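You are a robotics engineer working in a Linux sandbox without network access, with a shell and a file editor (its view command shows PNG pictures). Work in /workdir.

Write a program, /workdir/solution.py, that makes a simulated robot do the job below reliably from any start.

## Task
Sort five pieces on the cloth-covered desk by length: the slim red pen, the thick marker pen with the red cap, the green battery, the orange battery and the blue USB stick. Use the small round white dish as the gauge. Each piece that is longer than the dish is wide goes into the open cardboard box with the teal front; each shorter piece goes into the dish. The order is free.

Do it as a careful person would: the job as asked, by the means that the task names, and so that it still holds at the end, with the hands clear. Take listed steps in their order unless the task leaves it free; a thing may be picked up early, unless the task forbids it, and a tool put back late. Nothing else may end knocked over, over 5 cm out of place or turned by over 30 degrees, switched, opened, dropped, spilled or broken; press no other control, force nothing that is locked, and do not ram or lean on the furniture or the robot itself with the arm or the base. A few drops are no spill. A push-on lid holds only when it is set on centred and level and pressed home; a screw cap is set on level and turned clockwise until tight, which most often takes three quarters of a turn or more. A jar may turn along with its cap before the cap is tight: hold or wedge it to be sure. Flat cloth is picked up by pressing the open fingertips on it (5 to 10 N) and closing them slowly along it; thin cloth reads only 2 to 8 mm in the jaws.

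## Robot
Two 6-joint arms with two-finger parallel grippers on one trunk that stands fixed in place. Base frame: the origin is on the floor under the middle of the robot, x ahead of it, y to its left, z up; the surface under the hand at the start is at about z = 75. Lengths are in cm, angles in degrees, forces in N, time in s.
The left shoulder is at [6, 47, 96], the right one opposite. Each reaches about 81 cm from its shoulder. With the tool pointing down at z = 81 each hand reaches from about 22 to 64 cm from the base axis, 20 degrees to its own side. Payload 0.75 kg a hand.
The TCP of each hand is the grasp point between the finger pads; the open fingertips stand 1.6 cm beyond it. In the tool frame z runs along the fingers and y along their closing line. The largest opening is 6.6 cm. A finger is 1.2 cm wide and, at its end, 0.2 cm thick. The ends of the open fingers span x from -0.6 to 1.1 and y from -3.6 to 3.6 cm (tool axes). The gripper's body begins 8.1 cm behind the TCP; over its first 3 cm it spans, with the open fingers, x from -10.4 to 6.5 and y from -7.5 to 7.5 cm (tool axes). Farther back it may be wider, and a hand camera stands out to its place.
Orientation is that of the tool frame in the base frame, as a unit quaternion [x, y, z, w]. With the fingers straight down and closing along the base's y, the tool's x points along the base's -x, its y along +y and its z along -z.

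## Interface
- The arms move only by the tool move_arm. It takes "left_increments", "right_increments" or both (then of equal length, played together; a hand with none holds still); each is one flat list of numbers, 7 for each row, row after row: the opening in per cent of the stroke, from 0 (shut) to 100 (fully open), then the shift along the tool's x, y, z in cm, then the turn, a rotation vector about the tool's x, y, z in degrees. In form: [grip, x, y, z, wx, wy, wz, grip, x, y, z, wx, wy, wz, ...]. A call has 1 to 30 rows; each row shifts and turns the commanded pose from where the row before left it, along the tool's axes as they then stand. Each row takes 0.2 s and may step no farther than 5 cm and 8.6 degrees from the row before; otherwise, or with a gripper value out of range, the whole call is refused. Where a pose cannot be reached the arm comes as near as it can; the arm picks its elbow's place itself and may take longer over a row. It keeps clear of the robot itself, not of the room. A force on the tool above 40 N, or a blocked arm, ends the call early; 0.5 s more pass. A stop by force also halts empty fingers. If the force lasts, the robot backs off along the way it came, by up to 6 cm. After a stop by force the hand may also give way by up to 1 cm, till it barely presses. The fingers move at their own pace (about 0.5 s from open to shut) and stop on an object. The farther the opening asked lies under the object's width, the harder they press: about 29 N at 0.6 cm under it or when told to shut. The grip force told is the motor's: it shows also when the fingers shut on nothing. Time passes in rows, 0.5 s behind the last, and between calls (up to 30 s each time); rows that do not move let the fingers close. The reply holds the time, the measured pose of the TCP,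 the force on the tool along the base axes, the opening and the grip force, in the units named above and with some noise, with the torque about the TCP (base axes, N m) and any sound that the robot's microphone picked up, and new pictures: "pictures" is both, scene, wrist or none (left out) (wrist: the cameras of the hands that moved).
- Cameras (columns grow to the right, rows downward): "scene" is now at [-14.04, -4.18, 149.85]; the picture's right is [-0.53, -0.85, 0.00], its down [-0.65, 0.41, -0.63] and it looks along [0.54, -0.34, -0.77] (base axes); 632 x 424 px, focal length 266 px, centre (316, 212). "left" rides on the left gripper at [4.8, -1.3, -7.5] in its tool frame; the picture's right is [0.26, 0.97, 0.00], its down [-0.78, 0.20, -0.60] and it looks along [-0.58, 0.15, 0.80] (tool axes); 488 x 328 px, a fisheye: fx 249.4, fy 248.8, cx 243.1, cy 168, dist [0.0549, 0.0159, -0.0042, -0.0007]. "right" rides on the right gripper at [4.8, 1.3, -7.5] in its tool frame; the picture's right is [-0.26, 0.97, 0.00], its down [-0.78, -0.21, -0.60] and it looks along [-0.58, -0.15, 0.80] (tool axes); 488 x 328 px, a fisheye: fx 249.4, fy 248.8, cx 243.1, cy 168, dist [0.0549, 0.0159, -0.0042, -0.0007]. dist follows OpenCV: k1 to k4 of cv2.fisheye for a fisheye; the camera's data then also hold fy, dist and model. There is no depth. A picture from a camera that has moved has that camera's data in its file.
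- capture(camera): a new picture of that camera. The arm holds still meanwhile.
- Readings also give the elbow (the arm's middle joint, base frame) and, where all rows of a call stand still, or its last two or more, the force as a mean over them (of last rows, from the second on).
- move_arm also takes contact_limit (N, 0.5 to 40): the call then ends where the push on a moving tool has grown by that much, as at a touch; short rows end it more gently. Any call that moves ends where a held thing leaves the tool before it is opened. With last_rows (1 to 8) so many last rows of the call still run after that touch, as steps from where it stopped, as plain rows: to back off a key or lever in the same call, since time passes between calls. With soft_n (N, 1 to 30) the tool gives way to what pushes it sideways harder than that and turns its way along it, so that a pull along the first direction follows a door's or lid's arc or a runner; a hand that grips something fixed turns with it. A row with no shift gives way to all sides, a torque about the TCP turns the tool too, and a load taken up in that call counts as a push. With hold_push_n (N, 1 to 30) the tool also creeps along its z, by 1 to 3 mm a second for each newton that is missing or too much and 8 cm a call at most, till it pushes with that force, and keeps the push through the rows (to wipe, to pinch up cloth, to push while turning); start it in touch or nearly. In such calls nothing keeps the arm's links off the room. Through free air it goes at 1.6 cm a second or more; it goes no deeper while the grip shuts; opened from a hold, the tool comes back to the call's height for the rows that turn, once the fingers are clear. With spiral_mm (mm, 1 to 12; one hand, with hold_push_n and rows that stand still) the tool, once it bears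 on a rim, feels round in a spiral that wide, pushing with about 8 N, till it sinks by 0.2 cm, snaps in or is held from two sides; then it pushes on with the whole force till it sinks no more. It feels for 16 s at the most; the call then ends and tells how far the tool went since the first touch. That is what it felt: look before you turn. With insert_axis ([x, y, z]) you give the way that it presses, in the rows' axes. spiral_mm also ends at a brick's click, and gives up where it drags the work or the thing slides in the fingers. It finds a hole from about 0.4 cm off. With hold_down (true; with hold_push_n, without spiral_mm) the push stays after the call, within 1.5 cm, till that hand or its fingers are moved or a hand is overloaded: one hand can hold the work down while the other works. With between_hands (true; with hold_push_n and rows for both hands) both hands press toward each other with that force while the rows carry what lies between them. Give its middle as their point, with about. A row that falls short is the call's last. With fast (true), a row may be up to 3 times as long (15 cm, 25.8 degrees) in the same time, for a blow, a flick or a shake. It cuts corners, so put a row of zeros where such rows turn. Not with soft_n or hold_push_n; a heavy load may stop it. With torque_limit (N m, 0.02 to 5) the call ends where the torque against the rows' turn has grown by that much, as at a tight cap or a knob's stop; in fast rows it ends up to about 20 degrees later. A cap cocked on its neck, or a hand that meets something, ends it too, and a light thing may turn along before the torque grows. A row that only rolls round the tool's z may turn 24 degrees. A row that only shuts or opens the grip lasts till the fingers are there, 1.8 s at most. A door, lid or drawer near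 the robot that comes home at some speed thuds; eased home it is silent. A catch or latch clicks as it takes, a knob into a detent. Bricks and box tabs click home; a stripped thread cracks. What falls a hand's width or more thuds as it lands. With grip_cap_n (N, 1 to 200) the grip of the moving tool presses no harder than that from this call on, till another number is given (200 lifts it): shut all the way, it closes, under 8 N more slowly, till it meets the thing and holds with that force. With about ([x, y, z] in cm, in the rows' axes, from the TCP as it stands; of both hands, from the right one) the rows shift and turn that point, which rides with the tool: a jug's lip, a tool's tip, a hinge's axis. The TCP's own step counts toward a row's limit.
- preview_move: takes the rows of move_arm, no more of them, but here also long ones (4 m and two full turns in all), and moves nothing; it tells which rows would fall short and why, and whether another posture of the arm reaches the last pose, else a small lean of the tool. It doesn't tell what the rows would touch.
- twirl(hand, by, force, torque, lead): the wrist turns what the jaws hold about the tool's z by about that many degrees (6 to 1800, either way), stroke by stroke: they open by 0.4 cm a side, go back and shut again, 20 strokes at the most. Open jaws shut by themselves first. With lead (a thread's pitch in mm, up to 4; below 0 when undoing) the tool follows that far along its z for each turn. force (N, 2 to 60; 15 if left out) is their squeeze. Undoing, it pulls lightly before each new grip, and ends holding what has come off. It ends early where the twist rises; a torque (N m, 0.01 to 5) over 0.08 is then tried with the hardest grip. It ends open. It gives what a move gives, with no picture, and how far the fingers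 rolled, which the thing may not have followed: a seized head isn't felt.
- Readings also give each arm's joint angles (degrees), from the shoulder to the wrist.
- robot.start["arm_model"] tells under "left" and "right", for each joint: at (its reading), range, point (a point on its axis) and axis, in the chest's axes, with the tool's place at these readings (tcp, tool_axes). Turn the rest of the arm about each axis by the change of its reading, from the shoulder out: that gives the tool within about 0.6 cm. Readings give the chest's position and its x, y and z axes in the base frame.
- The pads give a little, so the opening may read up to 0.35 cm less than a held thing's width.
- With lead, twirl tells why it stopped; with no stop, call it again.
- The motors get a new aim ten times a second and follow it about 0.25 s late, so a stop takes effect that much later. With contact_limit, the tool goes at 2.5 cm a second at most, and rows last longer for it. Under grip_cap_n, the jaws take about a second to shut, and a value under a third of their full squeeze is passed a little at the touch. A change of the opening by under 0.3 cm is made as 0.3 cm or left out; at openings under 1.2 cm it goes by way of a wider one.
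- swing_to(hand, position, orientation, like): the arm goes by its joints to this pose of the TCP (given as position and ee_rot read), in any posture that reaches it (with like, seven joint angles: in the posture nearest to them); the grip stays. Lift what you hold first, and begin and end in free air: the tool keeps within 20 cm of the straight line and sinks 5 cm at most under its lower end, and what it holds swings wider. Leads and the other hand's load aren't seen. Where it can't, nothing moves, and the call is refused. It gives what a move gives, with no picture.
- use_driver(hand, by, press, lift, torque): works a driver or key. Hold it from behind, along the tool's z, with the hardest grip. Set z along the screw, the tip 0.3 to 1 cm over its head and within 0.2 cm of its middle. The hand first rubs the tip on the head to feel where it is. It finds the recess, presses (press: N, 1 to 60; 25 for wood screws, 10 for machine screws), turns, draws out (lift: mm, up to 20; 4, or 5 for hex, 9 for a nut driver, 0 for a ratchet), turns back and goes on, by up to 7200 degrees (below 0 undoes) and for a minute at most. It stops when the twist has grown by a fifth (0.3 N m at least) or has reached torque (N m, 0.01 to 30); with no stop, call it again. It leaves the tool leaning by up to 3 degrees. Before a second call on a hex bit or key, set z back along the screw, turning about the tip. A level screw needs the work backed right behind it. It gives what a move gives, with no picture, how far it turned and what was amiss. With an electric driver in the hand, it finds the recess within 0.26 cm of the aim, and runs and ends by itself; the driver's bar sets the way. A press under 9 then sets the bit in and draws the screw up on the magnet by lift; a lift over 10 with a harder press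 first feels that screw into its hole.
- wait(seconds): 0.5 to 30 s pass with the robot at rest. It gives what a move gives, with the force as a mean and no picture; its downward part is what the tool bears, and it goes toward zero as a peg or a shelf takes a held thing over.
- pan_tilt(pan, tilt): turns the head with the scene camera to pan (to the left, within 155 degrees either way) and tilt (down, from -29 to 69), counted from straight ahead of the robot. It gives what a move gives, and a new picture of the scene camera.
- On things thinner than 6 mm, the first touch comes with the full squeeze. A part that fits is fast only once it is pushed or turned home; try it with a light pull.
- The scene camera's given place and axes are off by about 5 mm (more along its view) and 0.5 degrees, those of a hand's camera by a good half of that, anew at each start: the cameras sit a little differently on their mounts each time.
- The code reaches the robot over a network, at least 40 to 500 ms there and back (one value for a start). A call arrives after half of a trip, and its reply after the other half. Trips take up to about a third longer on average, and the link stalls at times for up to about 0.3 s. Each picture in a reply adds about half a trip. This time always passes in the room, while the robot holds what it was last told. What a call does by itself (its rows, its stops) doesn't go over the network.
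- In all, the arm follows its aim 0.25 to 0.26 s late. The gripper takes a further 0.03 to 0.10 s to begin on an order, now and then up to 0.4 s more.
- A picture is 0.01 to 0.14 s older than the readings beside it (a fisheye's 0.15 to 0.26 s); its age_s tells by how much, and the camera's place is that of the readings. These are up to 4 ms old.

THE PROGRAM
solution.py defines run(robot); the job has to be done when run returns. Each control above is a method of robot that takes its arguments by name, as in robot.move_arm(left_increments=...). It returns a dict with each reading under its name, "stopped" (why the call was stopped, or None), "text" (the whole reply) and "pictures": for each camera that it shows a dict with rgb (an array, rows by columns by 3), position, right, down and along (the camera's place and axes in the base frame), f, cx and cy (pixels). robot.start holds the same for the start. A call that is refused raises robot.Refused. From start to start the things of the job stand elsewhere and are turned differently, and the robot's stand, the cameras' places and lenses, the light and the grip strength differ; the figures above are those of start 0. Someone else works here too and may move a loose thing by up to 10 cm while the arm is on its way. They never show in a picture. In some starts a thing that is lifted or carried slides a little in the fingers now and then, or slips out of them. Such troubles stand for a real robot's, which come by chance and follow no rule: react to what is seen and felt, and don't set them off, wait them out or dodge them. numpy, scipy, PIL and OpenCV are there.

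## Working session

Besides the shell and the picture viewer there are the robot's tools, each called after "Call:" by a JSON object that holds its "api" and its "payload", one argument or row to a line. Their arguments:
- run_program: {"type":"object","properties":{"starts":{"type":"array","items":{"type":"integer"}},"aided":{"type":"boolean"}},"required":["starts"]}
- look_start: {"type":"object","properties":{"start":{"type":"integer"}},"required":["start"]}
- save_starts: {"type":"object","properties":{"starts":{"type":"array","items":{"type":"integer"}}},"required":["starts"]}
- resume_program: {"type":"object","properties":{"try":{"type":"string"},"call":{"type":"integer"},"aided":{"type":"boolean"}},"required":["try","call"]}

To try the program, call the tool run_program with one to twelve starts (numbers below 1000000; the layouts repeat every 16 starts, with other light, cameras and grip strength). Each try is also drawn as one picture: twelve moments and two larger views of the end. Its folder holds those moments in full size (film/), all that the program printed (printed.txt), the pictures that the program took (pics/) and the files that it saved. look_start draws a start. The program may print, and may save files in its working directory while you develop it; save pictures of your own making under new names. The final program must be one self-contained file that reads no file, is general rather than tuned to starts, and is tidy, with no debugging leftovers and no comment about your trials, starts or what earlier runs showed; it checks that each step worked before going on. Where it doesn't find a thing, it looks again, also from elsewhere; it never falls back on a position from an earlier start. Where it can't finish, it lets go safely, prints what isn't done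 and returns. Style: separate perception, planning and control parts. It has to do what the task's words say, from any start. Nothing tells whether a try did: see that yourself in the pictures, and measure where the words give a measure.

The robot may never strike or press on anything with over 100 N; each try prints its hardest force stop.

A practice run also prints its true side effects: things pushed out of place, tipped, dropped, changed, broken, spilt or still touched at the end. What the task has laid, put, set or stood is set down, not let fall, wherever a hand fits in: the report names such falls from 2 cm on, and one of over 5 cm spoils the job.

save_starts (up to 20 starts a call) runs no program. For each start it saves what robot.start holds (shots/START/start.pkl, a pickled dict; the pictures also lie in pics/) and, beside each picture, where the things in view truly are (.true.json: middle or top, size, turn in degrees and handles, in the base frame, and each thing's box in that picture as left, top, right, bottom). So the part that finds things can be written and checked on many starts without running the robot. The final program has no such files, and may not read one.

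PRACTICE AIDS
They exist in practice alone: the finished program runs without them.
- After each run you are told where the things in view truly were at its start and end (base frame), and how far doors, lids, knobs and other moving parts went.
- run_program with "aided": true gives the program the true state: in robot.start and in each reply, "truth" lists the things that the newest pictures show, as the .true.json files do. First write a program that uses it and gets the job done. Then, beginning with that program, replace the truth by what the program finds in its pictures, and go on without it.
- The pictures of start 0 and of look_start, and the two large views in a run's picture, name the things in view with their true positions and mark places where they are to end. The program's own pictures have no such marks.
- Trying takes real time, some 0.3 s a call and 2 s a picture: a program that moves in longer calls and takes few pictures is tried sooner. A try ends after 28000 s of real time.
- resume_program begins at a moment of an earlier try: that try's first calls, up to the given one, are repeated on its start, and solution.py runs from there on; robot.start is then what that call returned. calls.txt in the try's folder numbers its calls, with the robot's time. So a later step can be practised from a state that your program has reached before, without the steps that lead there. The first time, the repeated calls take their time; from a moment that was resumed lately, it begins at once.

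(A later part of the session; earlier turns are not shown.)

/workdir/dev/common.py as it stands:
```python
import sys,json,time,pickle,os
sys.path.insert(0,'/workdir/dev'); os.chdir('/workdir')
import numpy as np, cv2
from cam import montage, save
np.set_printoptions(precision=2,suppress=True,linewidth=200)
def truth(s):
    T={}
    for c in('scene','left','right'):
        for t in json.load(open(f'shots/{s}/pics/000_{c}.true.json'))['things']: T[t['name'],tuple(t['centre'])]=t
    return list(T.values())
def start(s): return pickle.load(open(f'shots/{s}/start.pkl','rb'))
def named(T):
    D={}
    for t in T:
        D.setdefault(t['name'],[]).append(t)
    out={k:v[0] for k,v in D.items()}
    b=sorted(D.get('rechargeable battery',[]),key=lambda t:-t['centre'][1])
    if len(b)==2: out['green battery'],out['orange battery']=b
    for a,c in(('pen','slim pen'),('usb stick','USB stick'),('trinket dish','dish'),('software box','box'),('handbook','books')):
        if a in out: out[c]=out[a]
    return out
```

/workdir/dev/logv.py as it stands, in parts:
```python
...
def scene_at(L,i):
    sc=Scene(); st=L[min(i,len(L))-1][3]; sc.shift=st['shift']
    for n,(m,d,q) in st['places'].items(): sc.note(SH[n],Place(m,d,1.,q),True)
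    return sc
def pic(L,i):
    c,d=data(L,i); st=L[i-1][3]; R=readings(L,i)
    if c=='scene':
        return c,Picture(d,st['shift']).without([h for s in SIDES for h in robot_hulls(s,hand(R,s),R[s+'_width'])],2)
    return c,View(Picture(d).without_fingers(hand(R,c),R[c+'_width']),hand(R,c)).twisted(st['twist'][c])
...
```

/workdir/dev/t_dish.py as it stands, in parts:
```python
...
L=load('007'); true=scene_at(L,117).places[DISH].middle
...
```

```bash
cd /workdir; cat src/f_plan.py
```

```text
# ======================================================================================
# Planning: grasps, releases, views and paths
# ======================================================================================

LOOKS = (13.0, 8.0, 3.8)
HOVER = 8.0
PARKED = {side: Pose(SHOULDERS[side] + [24.0, 0.0, 20.0], tool_axes(0.0)) for side in SIDES}
FEASIBLE = 9.0


def crowding(room):
    """The cost of a clearance: 3 at none, 1 at half a centimetre, next to nothing at two."""
    return 3.0 * np.exp(-np.maximum(room, 0.0) / 0.45) - 12.0 * np.minimum(room, 0.0)


@dataclass(frozen=True)
class Move:
    """A pose at which the fingers shut or open, the way that leads to it, and what it costs.
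    numbers are the planner's own parameters, from which it can take the plan up again."""
    pose: Pose
    way: np.ndarray
    opening: float
    cost: float
    numbers: np.ndarray

    def back(self, distance):
        return self.pose.shifted(-distance * self.way)


class Planner:
    """Plans for one arm and one piece. Poses are true ones; the twist gives the motors' pose."""

    def __init__(self, scene, side, twist, piece=None):
        self.side, self.piece, self.obstacles = side, piece, Obstacles(scene, piece)
        self.untwist = from_rotvec(-twist)

    def for_motors(self, pose):
        return Pose(pose.position, self.untwist @ pose.axes)

    def slack(self, pose):
        return joint_slack(self.side, self.for_motors(pose))

    def line_of(self, pose, way, distances):
        """The poses so far back along the way, as [distance, trial]."""
        positions = pose.position - np.reshape(distances, (-1, 1, 1)) * way
        return Pose(positions, np.broadcast_to(pose.axes, positions.shape + (3,)))

    def arm_cost(self, line):
        slack = self.slack(line).min(0)
        return (crowding(self.obstacles.arm_room(self.side, line).min(0))
                + 2.5 * np.exp(-np.maximum(slack, 0.0) / 2.5) - 4.0 * np.minimum(slack, 0.0))

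    def azimuth(self, point):
        return heading_of(point - SHOULDERS[self.side])

    def grasp(self, place, is_long, sense, tilt, tilt_spread=0.0):
        """A grasp across the piece, facing along it (sense 1) or against it (-1). A long piece is
        taken near its rear end, so that most of it will reach into the box."""
        piece, obstacles = self.piece, self.obstacles
        heading, floor = heading_of(sense * place.direction), place.middle[2] - piece.height / 2
        if is_long:
            ideal, less, more = piece.length / 2 - 3.0, 2.2, 0.6
        else:
            ideal, less, more = -sense * (piece.bands[0].start + piece.bands[0].end) / 2, 1.0, 1.0

        def poses(rows):
            lean, roll, opening, rear = rows.T
            axes = tool_axes(heading, lean, roll)
            pose = Pose(place.middle - rear[:, None] * level(heading) - axes @ TIP, axes)
            spare = fingers_at(pose, opening)[..., 2].min(-1) - floor
            return pose.shifted(-axes[..., 2] * (spare / axes[:, 2, 2])[:, None]), tool_axes(heading, lean)[..., 2]

        def merit(rows):
            lean, roll, opening, rear = rows.T
            line = self.line_of(*poses(rows), [0.0, *LOOKS])
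            fingers = fingers_at(line, opening)
            bite = piece.height / 2 - (opening / 2 + 0.2) * np.abs(np.sin(np.radians(roll)))
            return -(self.arm_cost(line) + crowding(obstacles.from_fixtures(fingers).min((0, 2)))
                     + crowding(obstacles.from_dish(fingers[0]).min(-1) + 0.2)
                     + crowding(np.maximum(obstacles.from_pieces(fingers[0]).min(-1), -0.4) + 0.45)
                     + crowding((opening - piece.width) / 2) + crowding(4.0 * bite - 0.6)
                     + 0.4 * (lean / 40.0) ** 2 + 0.3 * (roll / 15.0) ** 2 + 0.4 * (rear - ideal) ** 2
                     + 0.02 * (lean - tilt) ** 2 + 0.05 * opening)

        row, value = best_of(merit, [tilt, 0.0, piece.width + 2.0, ideal], [tilt_spread, 10.0, 0.7, 0.6],
                             [-25.0, -26.0, piece.width + 0.9, ideal - less],
                             [46.0, 26.0, piece.width + 3.0, ideal + more], count=48, rounds=6)
        pose, way = poses(row[None])
        return Move(Pose(pose.position[0], pose.axes[0]), way[0], row[2], -value, np.array([sense, row[0]]))

    def lay(self, hold, centre, spot_cost, before=None):
        """A pose in which the held piece is just above the ground, somewhere around the centre."""
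        piece, obstacles, opening = self.piece, self.obstacles, self.piece.width + 1.1

        def poses(rows):
            heading, tilt, roll, x, y, lift = rows.T
            axes = tool_axes(heading, tilt, roll)
            return Pose(centre + vectors(x, y, lift + piece.height / 2) - axes @ hold.middle, axes)

        def merit(rows):
            pose = poses(rows)
            line = self.line_of(pose, pose.axes[..., 2], [0.0, 3.0, HOVER])
            fingers, rod = fingers_at(line, opening)[:2], held_points(piece, hold, line)[:2]

            def room(points):
                return np.minimum.reduce([obstacles.from_fixtures(points) - 1.0, obstacles.from_dish(points),
                                          obstacles.from_pieces(points), points[..., 2] - MAT_Z]).min((0, 2))

            slope = (pose.axes @ hold.direction)[:, 2]
            return -(self.arm_cost(line) + crowding(room(fingers) + 0.35)
                     + crowding(room(rod) - piece.height / 2 + 0.45) + spot_cost(rod[0])
                     + 0.4 * rows[:, 5] ** 2 + 2.0 * slope ** 2
                     + 0.2 * (rows[:, 1] / 40.0) ** 2 + 0.3 * (rows[:, 2] / 20.0) ** 2
                     + 0.1 * (((rows - start) / spread)[:, :3] ** 2).sum(1))

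        if before is None:
            start, spread = [self.azimuth(centre), 20.0, 0.0, 0.0, 0.0, 1.0], [35.0, 15.0, 10.0, 2.0, 2.0, 0.5]
        else:
            start, spread = before.numbers, [4.0, 3.0, 3.0, 0.7, 0.7, 0.4]
        row, value = best_of(merit, start, spread, [-400, -50, -35, -12, -12, 0.2], [400, 55, 35, 12, 12, 7.0],
                             count=100, rounds=10)
        pose = poses(row[None])
        return Move(Pose(pose.position[0], pose.axes[0]), pose.axes[0, :, 2], opening, -value, row)

    def into_dish(self, hold, before=None):
        centre = vectors(*self.obstacles.dish.middle[:2], DESK_Z + DISH_FLOOR)

        def off_centre(rod):
            radii = norm((rod - centre)[..., :2])
            return np.maximum(radii.max(-1) - 2.9, 0.0) ** 2 + np.maximum(radii.mean(-1) - 2.6, 0.0) ** 2

        return self.lay(hold, centre, off_centre, before)

    def onto_mat(self, hold):
        """Lays the piece on open ground, in line with the other arm and near to it."""
        mat, other = self.obstacles.mat, SHOULDERS[SIDES[self.side == "left"]]

        def awkward(rod):
            middle, direction = rod.mean(-2), unit(rod[:, -1] - rod[:, 0])
            room = np.minimum(self.obstacles.from_fixtures(rod) - 6.0, self.obstacles.from_pieces(rod) - 3.0)
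            room = np.minimum(room, -beside(mat, MAT_SIZE, rod) - 1.0).min(-1)
            return (crowding(room / 2 + 0.7) + 0.08 * (norm(middle - other) - norm(mat.middle - other) + 10.0)
                    + 0.5 * np.cross(direction, unit(middle - other))[:, 2] ** 2)

        return self.lay(hold, mat.middle, awkward)

    def into_box(self, hold, before=None):
        """A pose just above the rim, with the piece hanging into the box and the jaws across it."""
        piece, box = self.piece, self.obstacles.box
        down = np.sign(-hold.direction[0] + hold.direction[2]) * hold.direction
        opening, heading = piece.width + 2.0, heading_of(box.direction)

        def poses(rows):
            skew, tilt, along, lift = rows.T
            axes = tool_axes(heading + skew, tilt)
            middle = box.middle + along[:, None] * box.direction - axes @ hold.middle
            return Pose(vectors(middle[:, 0], middle[:, 1], RIM_Z + lift), axes)

        def merit(rows):
            pose = poses(rows)
            line = self.line_of(pose, -UP, [0.0, piece.length])
            rod = held_points(piece, hold, pose)
            local = np.abs(box.local(rod)) + piece.width / 2
            foot = rod[..., 2].min(-1) - piece.height / 2 - BOOKS_Z
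            slope = np.degrees(np.arcsin(-(pose.axes @ down)[:, 2]))
            return -(self.arm_cost(line) + crowding(self.obstacles.from_fixtures(fingers_at(pose, opening)).min(-1))
                     + crowding(0.6 * (BOX_SIZE[0] / 2 - local[..., 0].max(-1)))
                     + crowding(BOX_SIZE[1] / 2 - local[..., 1].max(-1)) + crowding(foot - 1.0)
                     + 0.02 * foot ** 2 + 0.0012 * (slope - 82.0) ** 2 + 0.4 * (wrapped(rows[:, 0], 180) / 25.0) ** 2)

        if before is None:
            starts, spread = [[0.0, -60.0, 0.0, 3.0], [180.0, -60.0, 0.0, 3.0]], [12.0, 15.0, 2.0, 1.0]
        else:
            starts, spread = [before.numbers], [3.0, 12.0, 1.5, 1.0]
        row, value = max((best_of(merit, start, spread, [-40, -100, -5, 0], [220, 15, 5, 8], count=64)
                          for start in starts), key=lambda result: result[1])
        pose = poses(row[None])
        return Move(Pose(pose.position[0], pose.axes[0]), -UP, opening, -value, row)

    def view_of(self, spot):
        """A pose from which the hand's camera looks down at a spot, past the open fingers."""
        def poses(rows):
            axes = tool_axes(rows[:, 0], rows[:, 1])
            return Pose(spot - axes @ [-2.0, 0.0, 0.0] - rows[:, 2:] * axes[..., 2], axes)

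        def merit(rows):
            pose = poses(rows)
            eye = pose.carry(np.array([[4.8, 0.0, -7.5]]))
            sight = spot + np.linspace(0.06, 0.9, 14)[:, None] * (eye - spot)
            room = np.minimum(self.obstacles.from_all(fingers_at(pose, FULL_OPENING)).min(-1),
                              self.obstacles.arm_room(self.side, pose))
            return -(self.arm_cost(self.line_of(pose, UP, [0.0])) + crowding(room - 2.5)
                     + crowding(self.obstacles.from_fixtures(sight).min(-1) + 0.3)
                     + (rows[:, 1] / 40.0) ** 2 + ((rows[:, 2] - 20.0) / 10.0) ** 2)

        row, value = best_of(merit, [self.azimuth(spot), 10.0, 22.0], [30.0, 15.0, 4.0], count=64)
        pose = poses(row[None])
        return Move(Pose(pose.position[0], pose.axes[0]), pose.axes[0, :, 2], FULL_OPENING, -value, row)

    def raised(self, pose, z):
        """The pose lifted to a height, and drawn toward the shoulder if it is out of reach there."""
        pose = pose.shifted(max(z - pose.position[2], 0.0) * UP)
        wrist = wrist_offset(self.side, pose)
        excess = norm(wrist[:2]) - np.sqrt(max(57.0 ** 2 - wrist[2] ** 2, 100.0))
        return pose.shifted(-max(excess, 0.0) * level(heading_of(wrist)))

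    def leg(self, start, end, straight):
        """Poses from one to another in which the joints turn evenly, or the tool goes straight."""
        first, last = (joints_of(self.side, self.for_motors(pose)) for pose in (start, end))
        count = int(max(np.abs(last - first).max() / 4.5, norm(end.position - start.position) / 2.2)) + 1
        shares = np.linspace(0.0, 1.0, count + 1)[1:, None]
        swept = links_of(self.side, first + shares * (last - first))[2]
        positions = start.position + shares * (end.position - start.position) if straight else swept.position
        return Pose(positions, self.untwist.T @ swept.axes)

    def path(self, start, end, opening, hold=None):
        """The lowest route that keeps well clear of everything, as a stack of poses, or None."""
        def rated(stops, straight):
            legs = [self.leg(a, b, straight) for a, b in zip(stops, stops[1:])]
            poses = Pose(*(np.concatenate(part) for part in zip(*legs)))
            points = fingers_at(poses, opening)
            if hold is not None:
                points = np.concatenate([points, held_points(self.piece, hold, poses) - UP], -2)
            room = np.minimum(self.obstacles.arm_room(self.side, poses), self.obstacles.from_all(points).min(-1))
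            slack, turns = self.slack(poses), np.diff(joints_of(self.side, self.for_motors(poses)), axis=0)
            fault = max(min(room[0], room[-1], 1.0) - room.min(), min(slack[0], slack[-1], 0.0) - slack.min(),
                        0.2 * np.abs(turns).max(initial=0.0) - 2.4, 0.0)
            climb = 0.0 if hold is None else poses.position[:, 2].max()
            cost = (4.0 * fault + 1.5 * np.exp(-np.maximum(room, -1.0) / 0.8).sum() + 0.02 * len(room)
                    + 0.04 * climb + 0.3 * (not straight))
            return fault > 1.0, cost, poses

        routes = [[start, end]]
        for z in (94.0, 100.0, 106.0, 112.0, 118.0, 124.0):
            up, over = self.raised(start, z), self.raised(end, z)
            routes += [[start, up, over, end], [start, up, end], [start, over, end]]
        blocked, _, poses = min((rated(stops, straight) for stops in routes for straight in (True, False)),
                                key=lambda rating: rating[:2])
        return None if blocked else poses


class Transfer(NamedTuple):
    """A plan for one piece: which arm takes it how, and where it lets go of it."""
    side: str
    grasp: Move
    release: Move
    goal: Shape


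def hold_of(place, pose):
    """A piece's place in the frame of the tool."""
    return Place((place.middle - pose.position) @ pose.axes, place.direction @ pose.axes)


def plan_transfer(scene, twists, piece, goal):
    """The cheapest way to take a piece to its goal. If there is none, a way to take it to a
    handier spot on the mat; failing that, None."""
    place = scene.places[piece]
    planners = {side: Planner(scene, side, twists[side], piece) for side in SIDES}
    grasps = [(side, planners[side].grasp(place, goal is BOX, sense, tilt))
              for side in SIDES for sense in (1, -1) for tilt in (-15.0, 0.0, 15.0, 28.0, 40.0)]
    grasps = sorted((pair for pair in grasps if pair[1].cost < FEASIBLE), key=lambda pair: pair[1].cost)

    def cheapest(target, release_of):
        best, least = None, np.inf
        for side, grasp in grasps[:8]:
            if grasp.cost + 1.5 < least:
                release = release_of(planners[side], hold_of(place, grasp.pose))
                if release.cost < FEASIBLE and grasp.cost + release.cost < least:
                    best, least = Transfer(side, grasp, release, target), grasp.cost + release.cost
        return best

    return (cheapest(goal, Planner.into_box if goal is BOX else Planner.into_dish)
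            or cheapest(MAT, Planner.onto_mat))
```

```bash
cd /workdir; cat src/g_control.py
```

```text
# ======================================================================================
# Control
# ======================================================================================

class Setback(Exception):
    """A step didn't go as planned."""


class Link:
    """The robot, and its newest readings."""

    def __init__(self, robot):
        self.robot, self.readings = robot, dict(robot.start)

    def call(self, name, **arguments):
        try:
            reply = getattr(self.robot, name)(**arguments)
        except self.robot.Refused as refusal:
            raise Setback(f"the robot refused {name}: {refusal}") from refusal
        self.readings.update(reply)
        return reply


class Arm:
    """One arm. aim is the pose that its motors were last told; the soft joints trail it.
    twist is the rotation from the hand's read orientation to its true one."""

    def __init__(self, link, side):
        self.link, self.side, self.twist = link, side, np.zeros(3)
        self.aim, self.opening = self.reading(), self.width()

    def reading(self):
        readings = self.link.readings
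        return Pose(np.array(readings[f"{self.side}_position"], float),
                    Rotation.from_quat(readings[f"{self.side}_ee_rot"]).as_matrix())

    def pose(self):
        position, axes = self.reading()
        return Pose(position, from_rotvec(self.twist) @ axes)

    def width(self):
        return float(self.link.readings[f"{self.side}_width"])

    def push(self):
        """The upward force on the tool, with the joints' friction in it."""
        return float(self.link.readings[f"{self.side}_ft_force"][2])

    def holds(self, piece):
        return self.opening == 0.0 and 0.5 * piece.height < self.width() < piece.width + 0.7

    def steer(self, aims, **options):
        """Leads the aim through some poses, in rows that the robot accepts."""
        rows, grip = [], float(np.clip(100.0 * self.opening / FULL_OPENING, 0.0, 100.0))
        for aim in aims:
            shift, rotvec = aim.position - self.aim.position, to_rotvec(self.aim.axes.T @ aim.axes)
            count = int(max(norm(shift) / 2.8, norm(rotvec) / 7.5)) + 1
            for index in range(count):
                axes = self.aim.axes @ from_rotvec(rotvec * index / count)
                rows.append([grip, *(shift @ axes / count), *(rotvec / count)])
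            self.aim = aim
        for first in range(0, len(rows), 30):
            increments = {f"{self.side}_increments": np.ravel(rows[first:first + 30]).tolist()}
            reply = self.link.call("move_arm", **increments, **options)
            if reply["stopped"]:
                self.aim = self.reading()
                raise Setback(f"the {self.side} arm was stopped: {reply['stopped']}")
        if not is_near(self.aim, self.reading(), 4.5, 10.0):
            self.aim = self.reading()
            raise Setback(f"the {self.side} arm didn't follow")
        return reply

    def follow(self, poses):
        untwist = from_rotvec(-self.twist)
        self.steer([Pose(position, untwist @ axes) for position, axes in zip(*poses)])

    def nudge(self, shift, rotvec=(0.0, 0.0, 0.0)):
        self.steer([Pose(self.aim.position + shift, from_rotvec(rotvec) @ self.aim.axes)])

    def error(self, target):
        pose = self.pose()
        return target.position - pose.position, to_rotvec(target.axes @ pose.axes.T)

    def reach(self, target, tolerance, stride=5.0):
        """Goes straight to a pose by the readings, which takes out the joints' lag."""
        for _ in range(int(norm(self.error(target)[0]) / stride) + 6):
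            shift, rotvec = self.error(target)
            if norm(shift) < tolerance and norm(rotvec) < 6.0 * tolerance:
                return
            self.nudge(shift * min(0.85, stride / max(norm(shift), 1e-6)), 0.7 * rotvec)
        if not is_near(self.pose(), target, tolerance + 0.7, 5.0):
            raise Setback(f"the {self.side} arm didn't get to its place")

    def touch_down(self, move):
        """Goes along a move's way in small steps till the fingertips stall on the ground, then
        takes the push off them. Returns how far above the move's pose they are."""
        def height():
            return self.pose().position[2] - move.pose.position[2]

        stalled, moving, free_push = 0.0, False, self.push()
        for _ in range(36):
            before = height()
            step = np.clip(before - 1.0, 0.25, 0.7)
            shift, rotvec = self.error(move.back(before / -move.way[2]))
            self.nudge(0.6 * shift + move.way * step / -move.way[2], 0.4 * rotvec * (before > 1.0))
            if before - height() < 0.07:
                stalled += step
            else:
                stalled, moving, free_push = 0.0, True, min(self.push(), 7.0)
            presses = moving and stalled > 0.0 and self.push() > free_push + 9.0
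            if presses or stalled > (1.5 * step if moving else 3.2) or height() < -1.2:
                break
        self.nudge(min(stalled + 0.8, 1.6) * UP)
        return height()

    @contextmanager
    def backing_out(self, move, distance):
        """However the steps in this context end, the hand then goes back along the move's way.
        It first takes up the joints' sag, or it would drag along the ground."""
        try:
            yield
        finally:
            left = max(dot(self.pose().position - move.back(distance).position, move.way), 0.0)
            risen = self.aim.shifted(2.0 * UP)
            self.steer([risen, risen.shifted(-left * move.way)])

    def set_opening(self, opening):
        if opening != self.opening:
            self.opening = opening
            self.steer([self.aim] * 2)

    def look(self):
        data = self.steer([self.aim], pictures="wrist")["pictures"][self.side]
        return View(Picture(data).without_fingers(self.reading(), self.width()), self.reading())


class Head:
    def __init__(self, link, arms):
        self.link, self.arms = link, arms

    def look(self, shift, direction=None):
        """A picture with the robot's own parts hidden, after turning to a pan and tilt if given."""
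        if direction is None:
            reply = self.link.call("capture", camera="scene")
        else:
            reply = self.link.call("pan_tilt", pan=direction[0], tilt=direction[1])
        hulls = [hull for arm in self.arms for hull in robot_hulls(arm.side, arm.pose(), arm.width())]
        return Picture(reply["pictures"]["scene"], shift).without(hulls, 2)


def is_near(one, other, distance, angle):
    return norm(one.position - other.position) < distance and norm(to_rotvec(one.axes.T @ other.axes)) < angle
```

```bash
cd /workdir; cat src/h_job.py; cat dev/build.sh; cat dev/logv.py; cat dev/samples.py
```

```text
# ======================================================================================
# The job
# ======================================================================================

class BoxSight(NamedTuple):
    """Where a hand saw the box, less where the head camera did, and the hand's twist then."""
    offset: np.ndarray
    twist: np.ndarray


class Job:
    TRIES = 9
    HEAD_DIRECTIONS = ((-3.0, 52.0), (-25.0, 50.0), (20.0, 50.0), (-10.0, 40.0))

    def __init__(self, robot):
        self.link, self.scene = Link(robot), Scene()
        self.arms = {side: Arm(self.link, side) for side in SIDES}
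        self.head = Head(self.link, list(self.arms.values()))
        self.sorted, self.delivered, self.held = set(), set(), None
        self.tries = dict.fromkeys(PIECES, 0)

    def run(self):
        try:
            self.find_layout()
            while self.sort_next() or self.review():
                pass
        except Setback as setback:
            print(f"Had to stop: {setback}.")
        for piece in PIECES:
            print(self.verdict(piece))

    # ---- The course of the job ----

    def find_layout(self):
        for arm in self.arms.values():
            arm.set_opening(FULL_OPENING)
            arm.steer([PARKED[arm.side]])
        for direction in self.HEAD_DIRECTIONS:
            self.scene.survey(self.head.look(self.scene.shift, direction), PIECES)
            if self.scene.knows_layout():
                return
        raise Setback("the box, the mat and the dish weren't all found")

    def sort_next(self):
        """Has one try at a piece that isn't sorted. Returns whether there was one to try."""
        pending = [piece for piece in PIECES if piece not in self.sorted and self.tries[piece] < self.TRIES]
        if not pending:
            return False
        piece = min(pending, key=lambda piece: self.tries[piece] // 3)
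        self.tries[piece] += 1
        try:
            self.sort(piece)
        except Setback as setback:
            print(f"{piece.name}: {setback}.")
            self.recover(piece)
        return True

    def review(self):
        """With the hands clear, checks that no piece lies where it shouldn't. Returns whether
        there is more to do."""
        for arm in self.arms.values():
            self.park(arm)
        strays = set(filter(self.is_astray, self.survey()))
        self.sorted -= strays
        return any(self.tries[piece] < self.TRIES for piece in strays)

    def goal_of(self, piece):
        return BOX if self.scene.lengths[piece] > self.scene.lengths[DISH] else DISH

    def is_astray(self, piece):
        """Whether a piece that is seen outside the box lies where it shouldn't."""
        return self.goal_of(piece) is BOX or not self.scene.in_dish(piece)

    def verdict(self, piece):
        if piece not in self.sorted:
            return f"NOT DONE: the {piece.name} isn't sorted."
        return (f"The {piece.name} is in the {self.goal_of(piece).name}: it is {self.scene.lengths[piece]:.1f} cm "
                f"long, the dish {self.scene.lengths[DISH]:.1f} cm wide.")

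    def sort(self, piece):
        if not self.locate(piece) or not self.is_astray(piece):
            self.sorted.add(piece)
            return
        goal = self.goal_of(piece)
        transfer = plan_transfer(self.scene, {side: arm.twist for side, arm in self.arms.items()}, piece, goal)
        if transfer is None:
            raise Setback("no hand can get at it")
        arm = self.take_turn(transfer.side)
        sight = self.sight_box(arm, transfer.release) if transfer.goal is BOX else None
        self.travel(arm, transfer.grasp.back(LOOKS[0]))
        with arm.backing_out(transfer.grasp, LOOKS[0]):
            self.pick(arm, piece, *self.approach(arm, piece, transfer.grasp))
        hold, _ = self.check_hold(arm, piece, self.held)
        if transfer.goal is BOX:
            self.put_in_box(arm, piece, hold, transfer.release, sight)
        elif transfer.goal is DISH:
            self.put_in_dish(arm, piece, hold, transfer.release)
        else:
            self.put_on_mat(arm, piece, hold)
            return
        self.sorted.add(piece)
        self.delivered.add(piece)

    def recover(self, piece):
        """Gets the hands empty after a setback."""
        for arm in self.arms.values():
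            try:
                if arm.holds(piece):
                    self.put_on_mat(arm, piece, self.held)
            except Setback as setback:
                print(f"{piece.name}: {setback}.")
            arm.set_opening(FULL_OPENING)

    # ---- Finding ----

    def survey(self, leave_out=None):
        """Looks with the head camera at all that can be seen from outside the box."""
        return self.scene.survey(self.head.look(self.scene.shift), [piece for piece in PIECES if piece is not leave_out])

    def locate(self, piece):
        """Gives a piece a place; one that a hand has seen from near by is kept. Returns False if
        the piece was delivered and nothing speaks against that."""
        self.survey(leave_out=piece if piece in self.scene.places.keys() - self.scene.by_head else None)
        if piece not in self.scene.places:
            for arm in self.arms.values():
                self.park(arm)
            self.survey()
        if piece not in self.scene.places and piece not in self.delivered and not self.search(piece):
            self.tries[piece] += 3
            raise Setback("it can't be found")
        return piece in self.scene.places

    def search(self, piece):
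        """Looks the desk over with the hands' cameras, first where the head camera can't see."""
        scene, picture = self.scene, self.head.look(self.scene.shift)
        obstacles = Obstacles(scene)
        spots = grid(np.arange(16.0, 75.0, 3.0), np.arange(-48.0, 48.0, 3.0), MAT_Z + 0.7)
        spots = spots[scene.on_cloth(spots) & (spots[:, 0] > PLATE_FRONT) & (spots[:, 0] < obstacles.back)]
        spots[beside(obstacles.books, BOOKS_SIZE, spots) < 0.0, 2] = BOOKS_Z + 0.7
        spots = spots[obstacles.from_fixtures(spots) > 0.5]
        middle = (obstacles.mat.middle + obstacles.books.middle) / 2
        spots = spots[np.argsort(norm(spots - middle) + spots[:, 0] + 100.0 * obstacles.in_sight(picture, spots))]
        for _ in range(16):
            if not len(spots):
                break
            side, move = min(((side, self.planner(arm).view_of(spots[0])) for side, arm in self.arms.items()),
                             key=lambda option: option[1].cost)
            done = norm(spots - spots[0]) < 5.0
            if move.cost < FEASIBLE:
                arm = self.take_turn(side)
                self.travel(arm, move.pose)
                picture = arm.look().twisted(arm.twist)
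                place = scene.find(piece, picture)
                if place is not None and place.quality * place.seen > 0.5:
                    scene.note(piece, place)
                    return True
                done |= obstacles.in_sight(picture, spots) & (norm(spots - spots[0]) < 16.0)
            spots = spots[~done]
        return False

    # ---- Getting about ----

    def planner(self, arm, piece=None, scene=None):
        return Planner(scene or self.scene, arm.side, arm.twist, piece)

    def travel(self, arm, target, piece=None, hold=None):
        if hold is None:
            arm.set_opening(FULL_OPENING)
        path = self.planner(arm, piece).path(arm.pose(), target, arm.width(), hold)
        if path is None:
            raise Setback(f"there is no clear way for the {arm.side} arm")
        arm.follow(path)

    def park(self, arm):
        if not is_near(arm.pose(), PARKED[arm.side], 5.0, 15.0):
            self.travel(arm, PARKED[arm.side])

    def take_turn(self, side):
        """Only one arm is over the desk at a time."""
        self.park(self.arms[SIDES[side == "left"]])
        return self.arms[side]

    # ---- Picking ----

    def approach(self, arm, piece, grasp):
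        """Comes down on a piece in stages, looking at it each time. Returns its place and the grasp."""
        scene, place = self.scene, self.scene.places[piece]
        is_long, (sense, tilt) = self.goal_of(piece) is BOX, grasp.numbers
        registration = Registration(scene, arm.twist)
        for distance, leeway in zip(LOOKS, (4.0, 2.5, 2.0)):
            if distance == LOOKS[-1]:
                arm.set_opening(grasp.opening)
            arm.reach(grasp.back(distance), 0.08 * distance + 0.1)
            view = arm.look()
            picture = view.twisted(arm.twist)
            seen = scene.find(piece, picture, near=place)
            if seen is None:
                scene.rule_out(piece)
                raise Setback("it isn't where it was")
            alignment = dot(seen.direction, place.direction)
            if norm(seen.middle - place.middle) > leeway or abs(alignment) < 0.9:
                scene.note(piece, seen)
                raise Setback("it lies elsewhere than was thought")
            others = {shape: scene.find(shape, picture, within=4.0) for shape in (DISH, *PIECES)
                      if shape in scene.places and shape is not piece and shape not in self.sorted}
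            pixel = picture.project(seen.middle)
            arm.twist = registration.add(view, {piece: seen, **others})
            picture = view.twisted(arm.twist)
            place = piece.fit(picture, replace(seen, middle=picture.on_level(pixel, seen.middle[2])), 0.2, 3.0)
            sense *= np.sign(alignment)
            grasp = self.planner(arm, piece).grasp(place, is_long, sense, tilt, tilt_spread=4.0)
        scene.note(piece, place)
        if grasp.cost > FEASIBLE + 2.0:
            raise Setback("there is no room for the fingers")
        return place, grasp

    def pick(self, arm, piece, place, grasp):
        """Sets the fingertips on the ground beside a piece and shuts them on it."""
        self.scene.forget(piece)
        self.delivered.discard(piece)
        arm.set_opening(grasp.opening)
        arm.reach(grasp.back(LOOKS[-1] - 0.8), 0.3)
        if arm.touch_down(grasp) > 0.75:
            raise Setback("the fingers met something above the ground")
        self.held = hold_of(place, grasp.pose)
        arm.set_opening(0.0)
        if not arm.holds(piece):
            arm.set_opening(grasp.opening)
            raise Setback("the fingers didn't shut on it")

    def check_hold(self, arm, piece, hold):
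        """Checks that the piece is still held. Returns how it lies there now, and the view."""
        view = arm.look()
        if not arm.holds(piece):
            raise Setback("it slipped out of the fingers")
        seen = piece.fit_in_hand(view.picture, view.hand, hold)
        self.held = seen if seen.quality > 0.35 else hold
        return self.held, view

    # ---- Placing ----

    def let_go(self, arm, piece, release, distance):
        """Comes in along the release's way, opens the fingers and goes back."""
        arm.reach(release.back(distance), 0.5)
        with arm.backing_out(release, distance):
            arm.reach(release.pose, 0.2, stride=2.0)
            if not arm.holds(piece):
                raise Setback("it slipped out of the fingers")
            arm.set_opening(release.opening)
        arm.set_opening(FULL_OPENING)

    def put_on_mat(self, arm, piece, hold):
        release = self.planner(arm, piece).onto_mat(hold)
        self.travel(arm, release.back(HOVER), piece, hold)
        self.let_go(arm, piece, release, HOVER)
        self.scene.note(piece, self.scene.find(piece, arm.look().twisted(arm.twist)))

    def put_in_dish(self, arm, piece, hold, release):
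        scene = local = self.scene
        for _ in range(4):
            release = self.planner(arm, piece, local).into_dish(hold, release)
            if release.cost > FEASIBLE:
                release = self.planner(arm, piece, local).into_dish(hold)
            if release.cost > FEASIBLE:
                raise Setback("this hand can't lay it into the dish")
            if local is not scene and is_near(arm.pose(), release.back(HOVER), 4.0, 15.0):
                break
            self.travel(arm, release.back(HOVER), piece, hold)
            self.survey(leave_out=piece)
            hold, view = self.check_hold(arm, piece, hold)
            dish = scene.find(DISH, view.twisted(arm.twist)) or scene.places[DISH]
            local = scene.with_moved([DISH, *filter(scene.in_dish, PIECES)], dish.middle - scene.places[DISH].middle)
        else:
            raise Setback("the dish wasn't found under the hand")
        self.let_go(arm, piece, release, HOVER)
        picture = arm.look().twisted(arm.twist)
        scene.note(piece, scene.find(piece, picture))
        if not shows_in_dish(picture, piece, local.places[DISH]):
            raise Setback("it isn't seen in the dish")

    def look_into_box(self, arm, release):
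        """Looks down at the rim with the open hand, in the posture of a release."""
        box = self.scene.places[BOX]
        front = level(heading_of(box.direction) + 90.0)
        target = release.pose.shifted(6.0 * UP + 3.0 * front - 4.0 * unit(release.pose.axes[:, 2] * [1, 1, 0]))
        self.travel(arm, target)
        arm.reach(target, 1.0)
        picture = arm.look().twisted(arm.twist)
        return picture, RIM.around(picture, box)

    def sight_box(self, arm, release):
        """A held piece hides the box from the hand's camera, so the hand looks at it beforehand."""
        _, rim = self.look_into_box(arm, release)
        self.survey()
        if rim is None or norm(rim.middle - self.scene.places[BOX].middle) > 4.0:
            raise Setback("the box's rim wasn't found under the hand")
        return BoxSight(rim.middle - self.scene.places[BOX].middle + self.scene.shift, arm.twist)

    def put_in_box(self, arm, piece, hold, release, sight):
        scene, arm.twist = self.scene, sight.twist
        for attempt in range(4):
            planner = self.planner(arm, piece, scene.with_moved([BOX], sight.offset - scene.shift))
            release = planner.into_box(hold, release)
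            if release.cost > FEASIBLE:
                raise Setback("this hand can't lower it into the box")
            rise = RIM_Z + 3.5 - held_points(piece, hold, release.pose)[:, 2].min()
            if attempt > 0 and is_near(arm.pose(), release.back(rise), 3.0, 10.0):
                break
            self.travel(arm, release.back(rise), piece, hold)
            self.survey(leave_out=piece)
            hold, _ = self.check_hold(arm, piece, hold)
        else:
            raise Setback("it doesn't hang still over the box")
        self.let_go(arm, piece, release, rise)
        picture, rim = self.look_into_box(arm, release)
        if not shows_in_box(picture, piece, rim or planner.obstacles.box):
            raise Setback("it isn't seen in the box")


def run(robot):
    Job(robot).run()
cd /workdir
cat src/[a-z]_*.py > dev/sol.py
if [ "$1" = final ]; then cp dev/sol.py solution.py; else cat dev/sol.py dev/hook.py > solution.py; fi
from t_find import *
import glob
SH={s.name:s for s in (BOX,BOOKS,MAT,DISH,*PIECES)}
def load(run):
    d=sorted(glob.glob('runs/%s*'%run) or glob.glob('runs/*_start%s'%run))[-1]; return pickle.load(open(d+'/log.pkl','rb'))
def data(L,i):
    """first picture of call number i (1-based, as in trace)"""
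    name,k,r,st=L[i-1]; c,d=list(r['pictures'].items())[0]
    return c,dict(d,rgb=cv2.imdecode(d['rgb'],1))
def readings(L,i):
    R={}
    for e in L[:i]: R.update(e[2])
    return R
def hand(R,s): return Pose(np.array(R[s+'_position']),Rotation.from_quat(R[s+'_ee_rot']).as_matrix())
def scene_at(L,i):
    sc=Scene(); st=L[min(i,len(L))-1][3]; sc.shift=st['shift']
    for n,(m,d,q) in st['places'].items(): sc.note(SH[n],Place(m,d,1.,q),True)
    return sc
def pic(L,i):
    c,d=data(L,i); st=L[i-1][3]; R=readings(L,i)
    if c=='scene':
        return c,Picture(d,st['shift']).without([h for s in SIDES for h in robot_hulls(s,hand(R,s),R[s+'_width'])],2)
    return c,View(Picture(d).without_fingers(hand(R,c),R[c+'_width']),hand(R,c)).twisted(st['twist'][c])
def outline(sh,p):
    fr=Pose(p.middle,turn(2,heading_of(p.direction)))
    if sh is DISH: return p.middle+5.4*level(np.arange(0,361,15.))
    if isinstance(sh,Piece):
        a=unit(np.cross(p.direction,UP+1e-3))*sh.width/2; b=p.direction*sh.length/2
        K=p.middle+np.array([a+b,b*1.05,b-a,-a-b,a-b,a+b])
    else: K=fr.carry(np.array([(1,1,0),(1,-1,0),(-1,-1,0),(-1,1,0),(1,1,0)])*{'box':BOX_SIZE,'rim':BOX_SIZE,'books':BOOKS_SIZE,'mat':MAT_SIZE}[sh.name]/2)
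    return np.concatenate([np.linspace(a,b,8) for a,b in zip(K,K[1:])])
def render(P,c,places,label='',zoom=None):
    im=np.clip(P.rgb*1.15*(0.75+0.25*P.free[...,None])+(1-P.free[...,None])*[25,0,25],0,255).astype(np.uint8); o=np.zeros(2); k=1
    if c=='scene':
        ctr=P.project(places[MAT].middle+[5,-8,3]) if MAT in places else np.array([316,212]); k=2
        o=np.clip(np.rint(ctr-[122,82]),0,[632-244,424-164]).astype(int); im=cv2.resize(im[o[1]:o[1]+164,o[0]:o[0]+244],None,fx=2,fy=2,interpolation=cv2.INTER_CUBIC)
    im=np.ascontiguousarray(im)
    for sh,p in places.items():
        if p is not None: cv2.polylines(im,[np.int32(np.clip((P.project(outline(sh,p))-o+.5)*k-.5,-2000,2000)*16)],False,(255,255,0),1,cv2.LINE_AA,4)
    cv2.putText(im,label,(4,16),0,.55,(0,255,255),2); return im
if __name__=='__main__':
    L=load(sys.argv[1]); ims=[]
    for i in map(int,sys.argv[2:]):
        while not L[i-1][2].get('pictures'): i-=1
        c,P=pic(L,i); ims.append(render(P,c,scene_at(L,i+1).places,'%d %s'%(i,c)))
    save('v/m.png',montage(ims,3))
from logv import *
import re
LAY={}
def layout(s):
    s%=16
    if s not in LAY:
        N={}
        for k in (s,s+16,s+32): N.update(named(truth(k)))
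        LAY[s]=N
    return LAY[s]
def runs(lo=8,hi=999):
    for d in sorted(glob.glob('runs/0*')):
        m=re.match(r'runs/(\d+)_start(\d+)',d)
        if lo<=int(m[1])<=hi and os.path.exists(d+'/log.pkl'): yield d,int(m[2]),pickle.load(open(d+'/log.pkl','rb')),open(d+'/trace.txt').read()
def pen_samples(**k):
    for d,s,L,T in runs(**k):
        true=tplace(layout(s),PIECES[3]); end=re.search(r'>> (\d+) pick \w+ slim',T); end=int(end[1]) if end else 200
        calls=[3]+[int(x) for x in re.findall(r"(\d+) add  \{'slim",T) if int(x)<=end][:3]+([162] if s==97 else [])
        for i in calls: yield s,i,*pic(L,i),true,scene_at(L,i+1)
def rim_samples(**k):
    for d,s,L,T in runs(**k):
        for i in map(int,re.findall(r"(\d+) look_into_box",T)): yield s,i,*pic(L,i),tplace(layout(s),BOX),scene_at(L,i)
if __name__=='__main__':
    pen=PIECES[3]; rows=[]
    for s,i,c,P,true,sc in pen_samples():
        f=pen.fit(P,pen.fit(P,true,1.2,6),.3,2); a=np.cross(UP,f.direction)
        G=grid(np.arange(-1.2,1.2,.05),np.arange(-9,9,.05)); px=P.project(f.middle+G[:,:1]*a+G[:,1:]*f.direction).reshape(48,-1,2).astype(np.float32)
        im=np.clip((cv2.remap(P.rgb,px,None,cv2.INTER_LINEAR)/P.white)**.7*200,0,255).astype(np.uint8)
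        for x in range(0,360,20): im[-3:,x]=(0,255,255) if x!=180 else (255,255,0)
        cv2.putText(im,'%d%s'%(s,c[0]),(0,10),0,.35,(0,255,255),1); rows.append(im)
    save('v/m.png',montage(rows,4))
```

```bash
cd /workdir; python - <<'E'
import re
s=open('dev/samples.py').read()
s=s.replace("""        for i in calls: yield s,i,*pic(L,i),true,scene_at(L,i+1)""","""        for i in calls:
            while not L[i-1][2].get('pictures'): i+=1
            yield s,i,*pic(L,i),true,scene_at(L,i+1)""")
open('dev/samples.py','w').write(s)
E
python dev/samples.py; cat dev/hook.py; cat dev/t_find.py; ls runs
```

```text
# ---- development hook ----
import pickle as _pk, time as _t, traceback as _tb
_LOG=[]; _F=open('trace.txt','w'); np.set_printoptions(precision=2,suppress=True,linewidth=220)
def _p(*a): print(*a,file=_F,flush=True)
def _short(v):
    if isinstance(v,Place): return 'P(%s d%s q%.2f)'%(v.middle,v.direction,v.quality)
    if isinstance(v,Move): return 'M(%s o%.1f c%.1f n%s)'%(v.pose.position,v.opening,v.cost,v.numbers)
    if isinstance(v,Shape): return v.name
    if isinstance(v,Arm): return v.side
    if isinstance(v,Pose): return str(v.position) if v.position.ndim==1 else 'path%d/%.0f'%(len(v.position),v.position[:,2].max())
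    if isinstance(v,(View,Picture)): return ''
    if isinstance(v,(tuple,list)): return '('+','.join(map(_short,v))+')'
    if isinstance(v,dict): return str({_short(k):_short(x) for k,x in v.items()})
    if isinstance(v,float): return '%.2f'%v
    return str(v)
def _wrap(c,n,args=1,enter=False):
    f=getattr(c,n)
    def g(self,*a,**k):
        if enter: _p('>>',len(_LOG),n,*map(_short,a[:args]))
        r=f(self,*a,**k)
        if not enter: _p('  ',len(_LOG),n,*map(_short,a[:args]),'->',_short(r))
        return r
    setattr(c,n,g)
for _n in('sort','recover','search','review','approach','pick','put_in_dish','put_in_box','put_on_mat','let_go','sight_box'): _wrap(Job,_n,0 if _n=='review' else 2,True)
_wrap(Job,'look_into_box',0); _wrap(Job,'sight_box',0); _wrap(Registration,'add',2); _wrap(Piece,'fit_in_hand',0); _wrap(Arm,'touch_down',0); _wrap(Planner,'path',0); _wrap(Job,'approach',0); _wrap(Job,'let_go',4)
_call=Link.call; _JOB=[]
def _c(self,name,**k):
    r=_call(self,name,**k); J=_JOB[0]
    st=dict(places={s.name:(p.middle,p.direction,p.quality) for s,p in J.scene.places.items()},shift=J.scene.shift,twist={s:a.twist for s,a in J.arms.items()},aim={s:tuple(a.aim) for s,a in J.arms.items()})
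    q=dict(r)
    if q.get('pictures'): q['pictures']={c:dict(d,rgb=cv2.imencode('.png',d['rgb'])[1]) for c,d in q['pictures'].items()}
    _LOG.append((name,k,q,st))
    if r.get('stopped') or 'heard' in r.get('text',''): _p('!!',len(_LOG),r.get('stopped'),[l for l in r['text'].split('\n') if 'heard' in l])
    return r
Link.call=_c
def run(robot):
    J=Job(robot); _JOB.append(J); t=_t.process_time()
    try: J.run()
    except Exception: print(_tb.format_exc()[-900:])
    _p('cpu',_t.process_time()-t,'calls',len(_LOG),'shift',J.scene.shift)
    _pk.dump(_LOG,open('log.pkl','wb'))
from common import *
import sol
from sol import *
NM={'blue USB stick':'USB stick','slim red pen':'slim pen','thick marker pen':'marker pen'}
def tplace(N,sh):
    t=N[NM.get(sh.name,sh.name)]; y=t['yaw']+(90 if 'usb' in t['name'] else 0); c=np.array(t['centre'],float)
    if sh.name in('box','books','dish'): c[2]=t['foot_top_z'][1]
    if sh.name in('box','books'): y+=180
    return Place(c,level(y))
def hide_plate(P):
    P.free=P.without([grid([0,PLATE_FRONT],[-60,60],[PLATE_FOOT,PLATE_TOP])],2).free
if __name__=='__main__':
  Q={}
  for s in range(56):
    st=start(s); N=named(truth(s)); P=Picture(st['pictures']['scene']); hide_plate(P)
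    t0=time.time(); F={}
    F[BOX]=BOX.find(P); 
    if F[BOX] is None: print(s,'no box'); continue
    F[BOOKS]=BOOKS.under(P,F[BOX]); F[DISH]=DISH.find(P,F[BOOKS])
    for p in PIECES: F[p]=p.find(P,F[BOOKS],allowed=lambda m:in_work_area(m) and m[1]>F[BOOKS].middle[1]-17)
    E={sh:f.middle-tplace(N,sh).middle for sh,f in F.items() if f is not None and (NM.get(sh.name,sh.name) in N)}
    m=np.median(list(E.values()),0); o=''
    for sh,f in F.items():
        if sh not in E: o+=' | %s MISSING'%sh.name; continue
        e=(E[sh]-m)[:2]; dy=wrapped(heading_of(f.direction)-heading_of(tplace(N,sh).direction),180 if 'batt' in sh.name else 360)*(sh is not DISH)
        sc=sh.fit(P,f,.3,3,.1).scale
        if norm(e)>1 or abs(dy)>12 or f.quality<sh.good_enough+.08: o+=' | %s %s %.0f q%.2f'%(sh.name,e,dy,f.quality)
        if norm(e)<2: Q.setdefault(sh.name,[]).append([*e,dy,f.quality,sc])
    if o: print(s,m[:2],o)
  print(time.time()-t0)
  for k,v in Q.items(): v=np.array(v); print(k,len(v),'mean',v.mean(0),'sd',v.std(0),'qmin %.2f'%v[:,3].min())
002_start12
003_start15
004_start12
007_start12
008_start102
008_start104
008_start111
008_start96
009_start105
009_start109
009_start118
009_start120
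009_start97
009_start99
```

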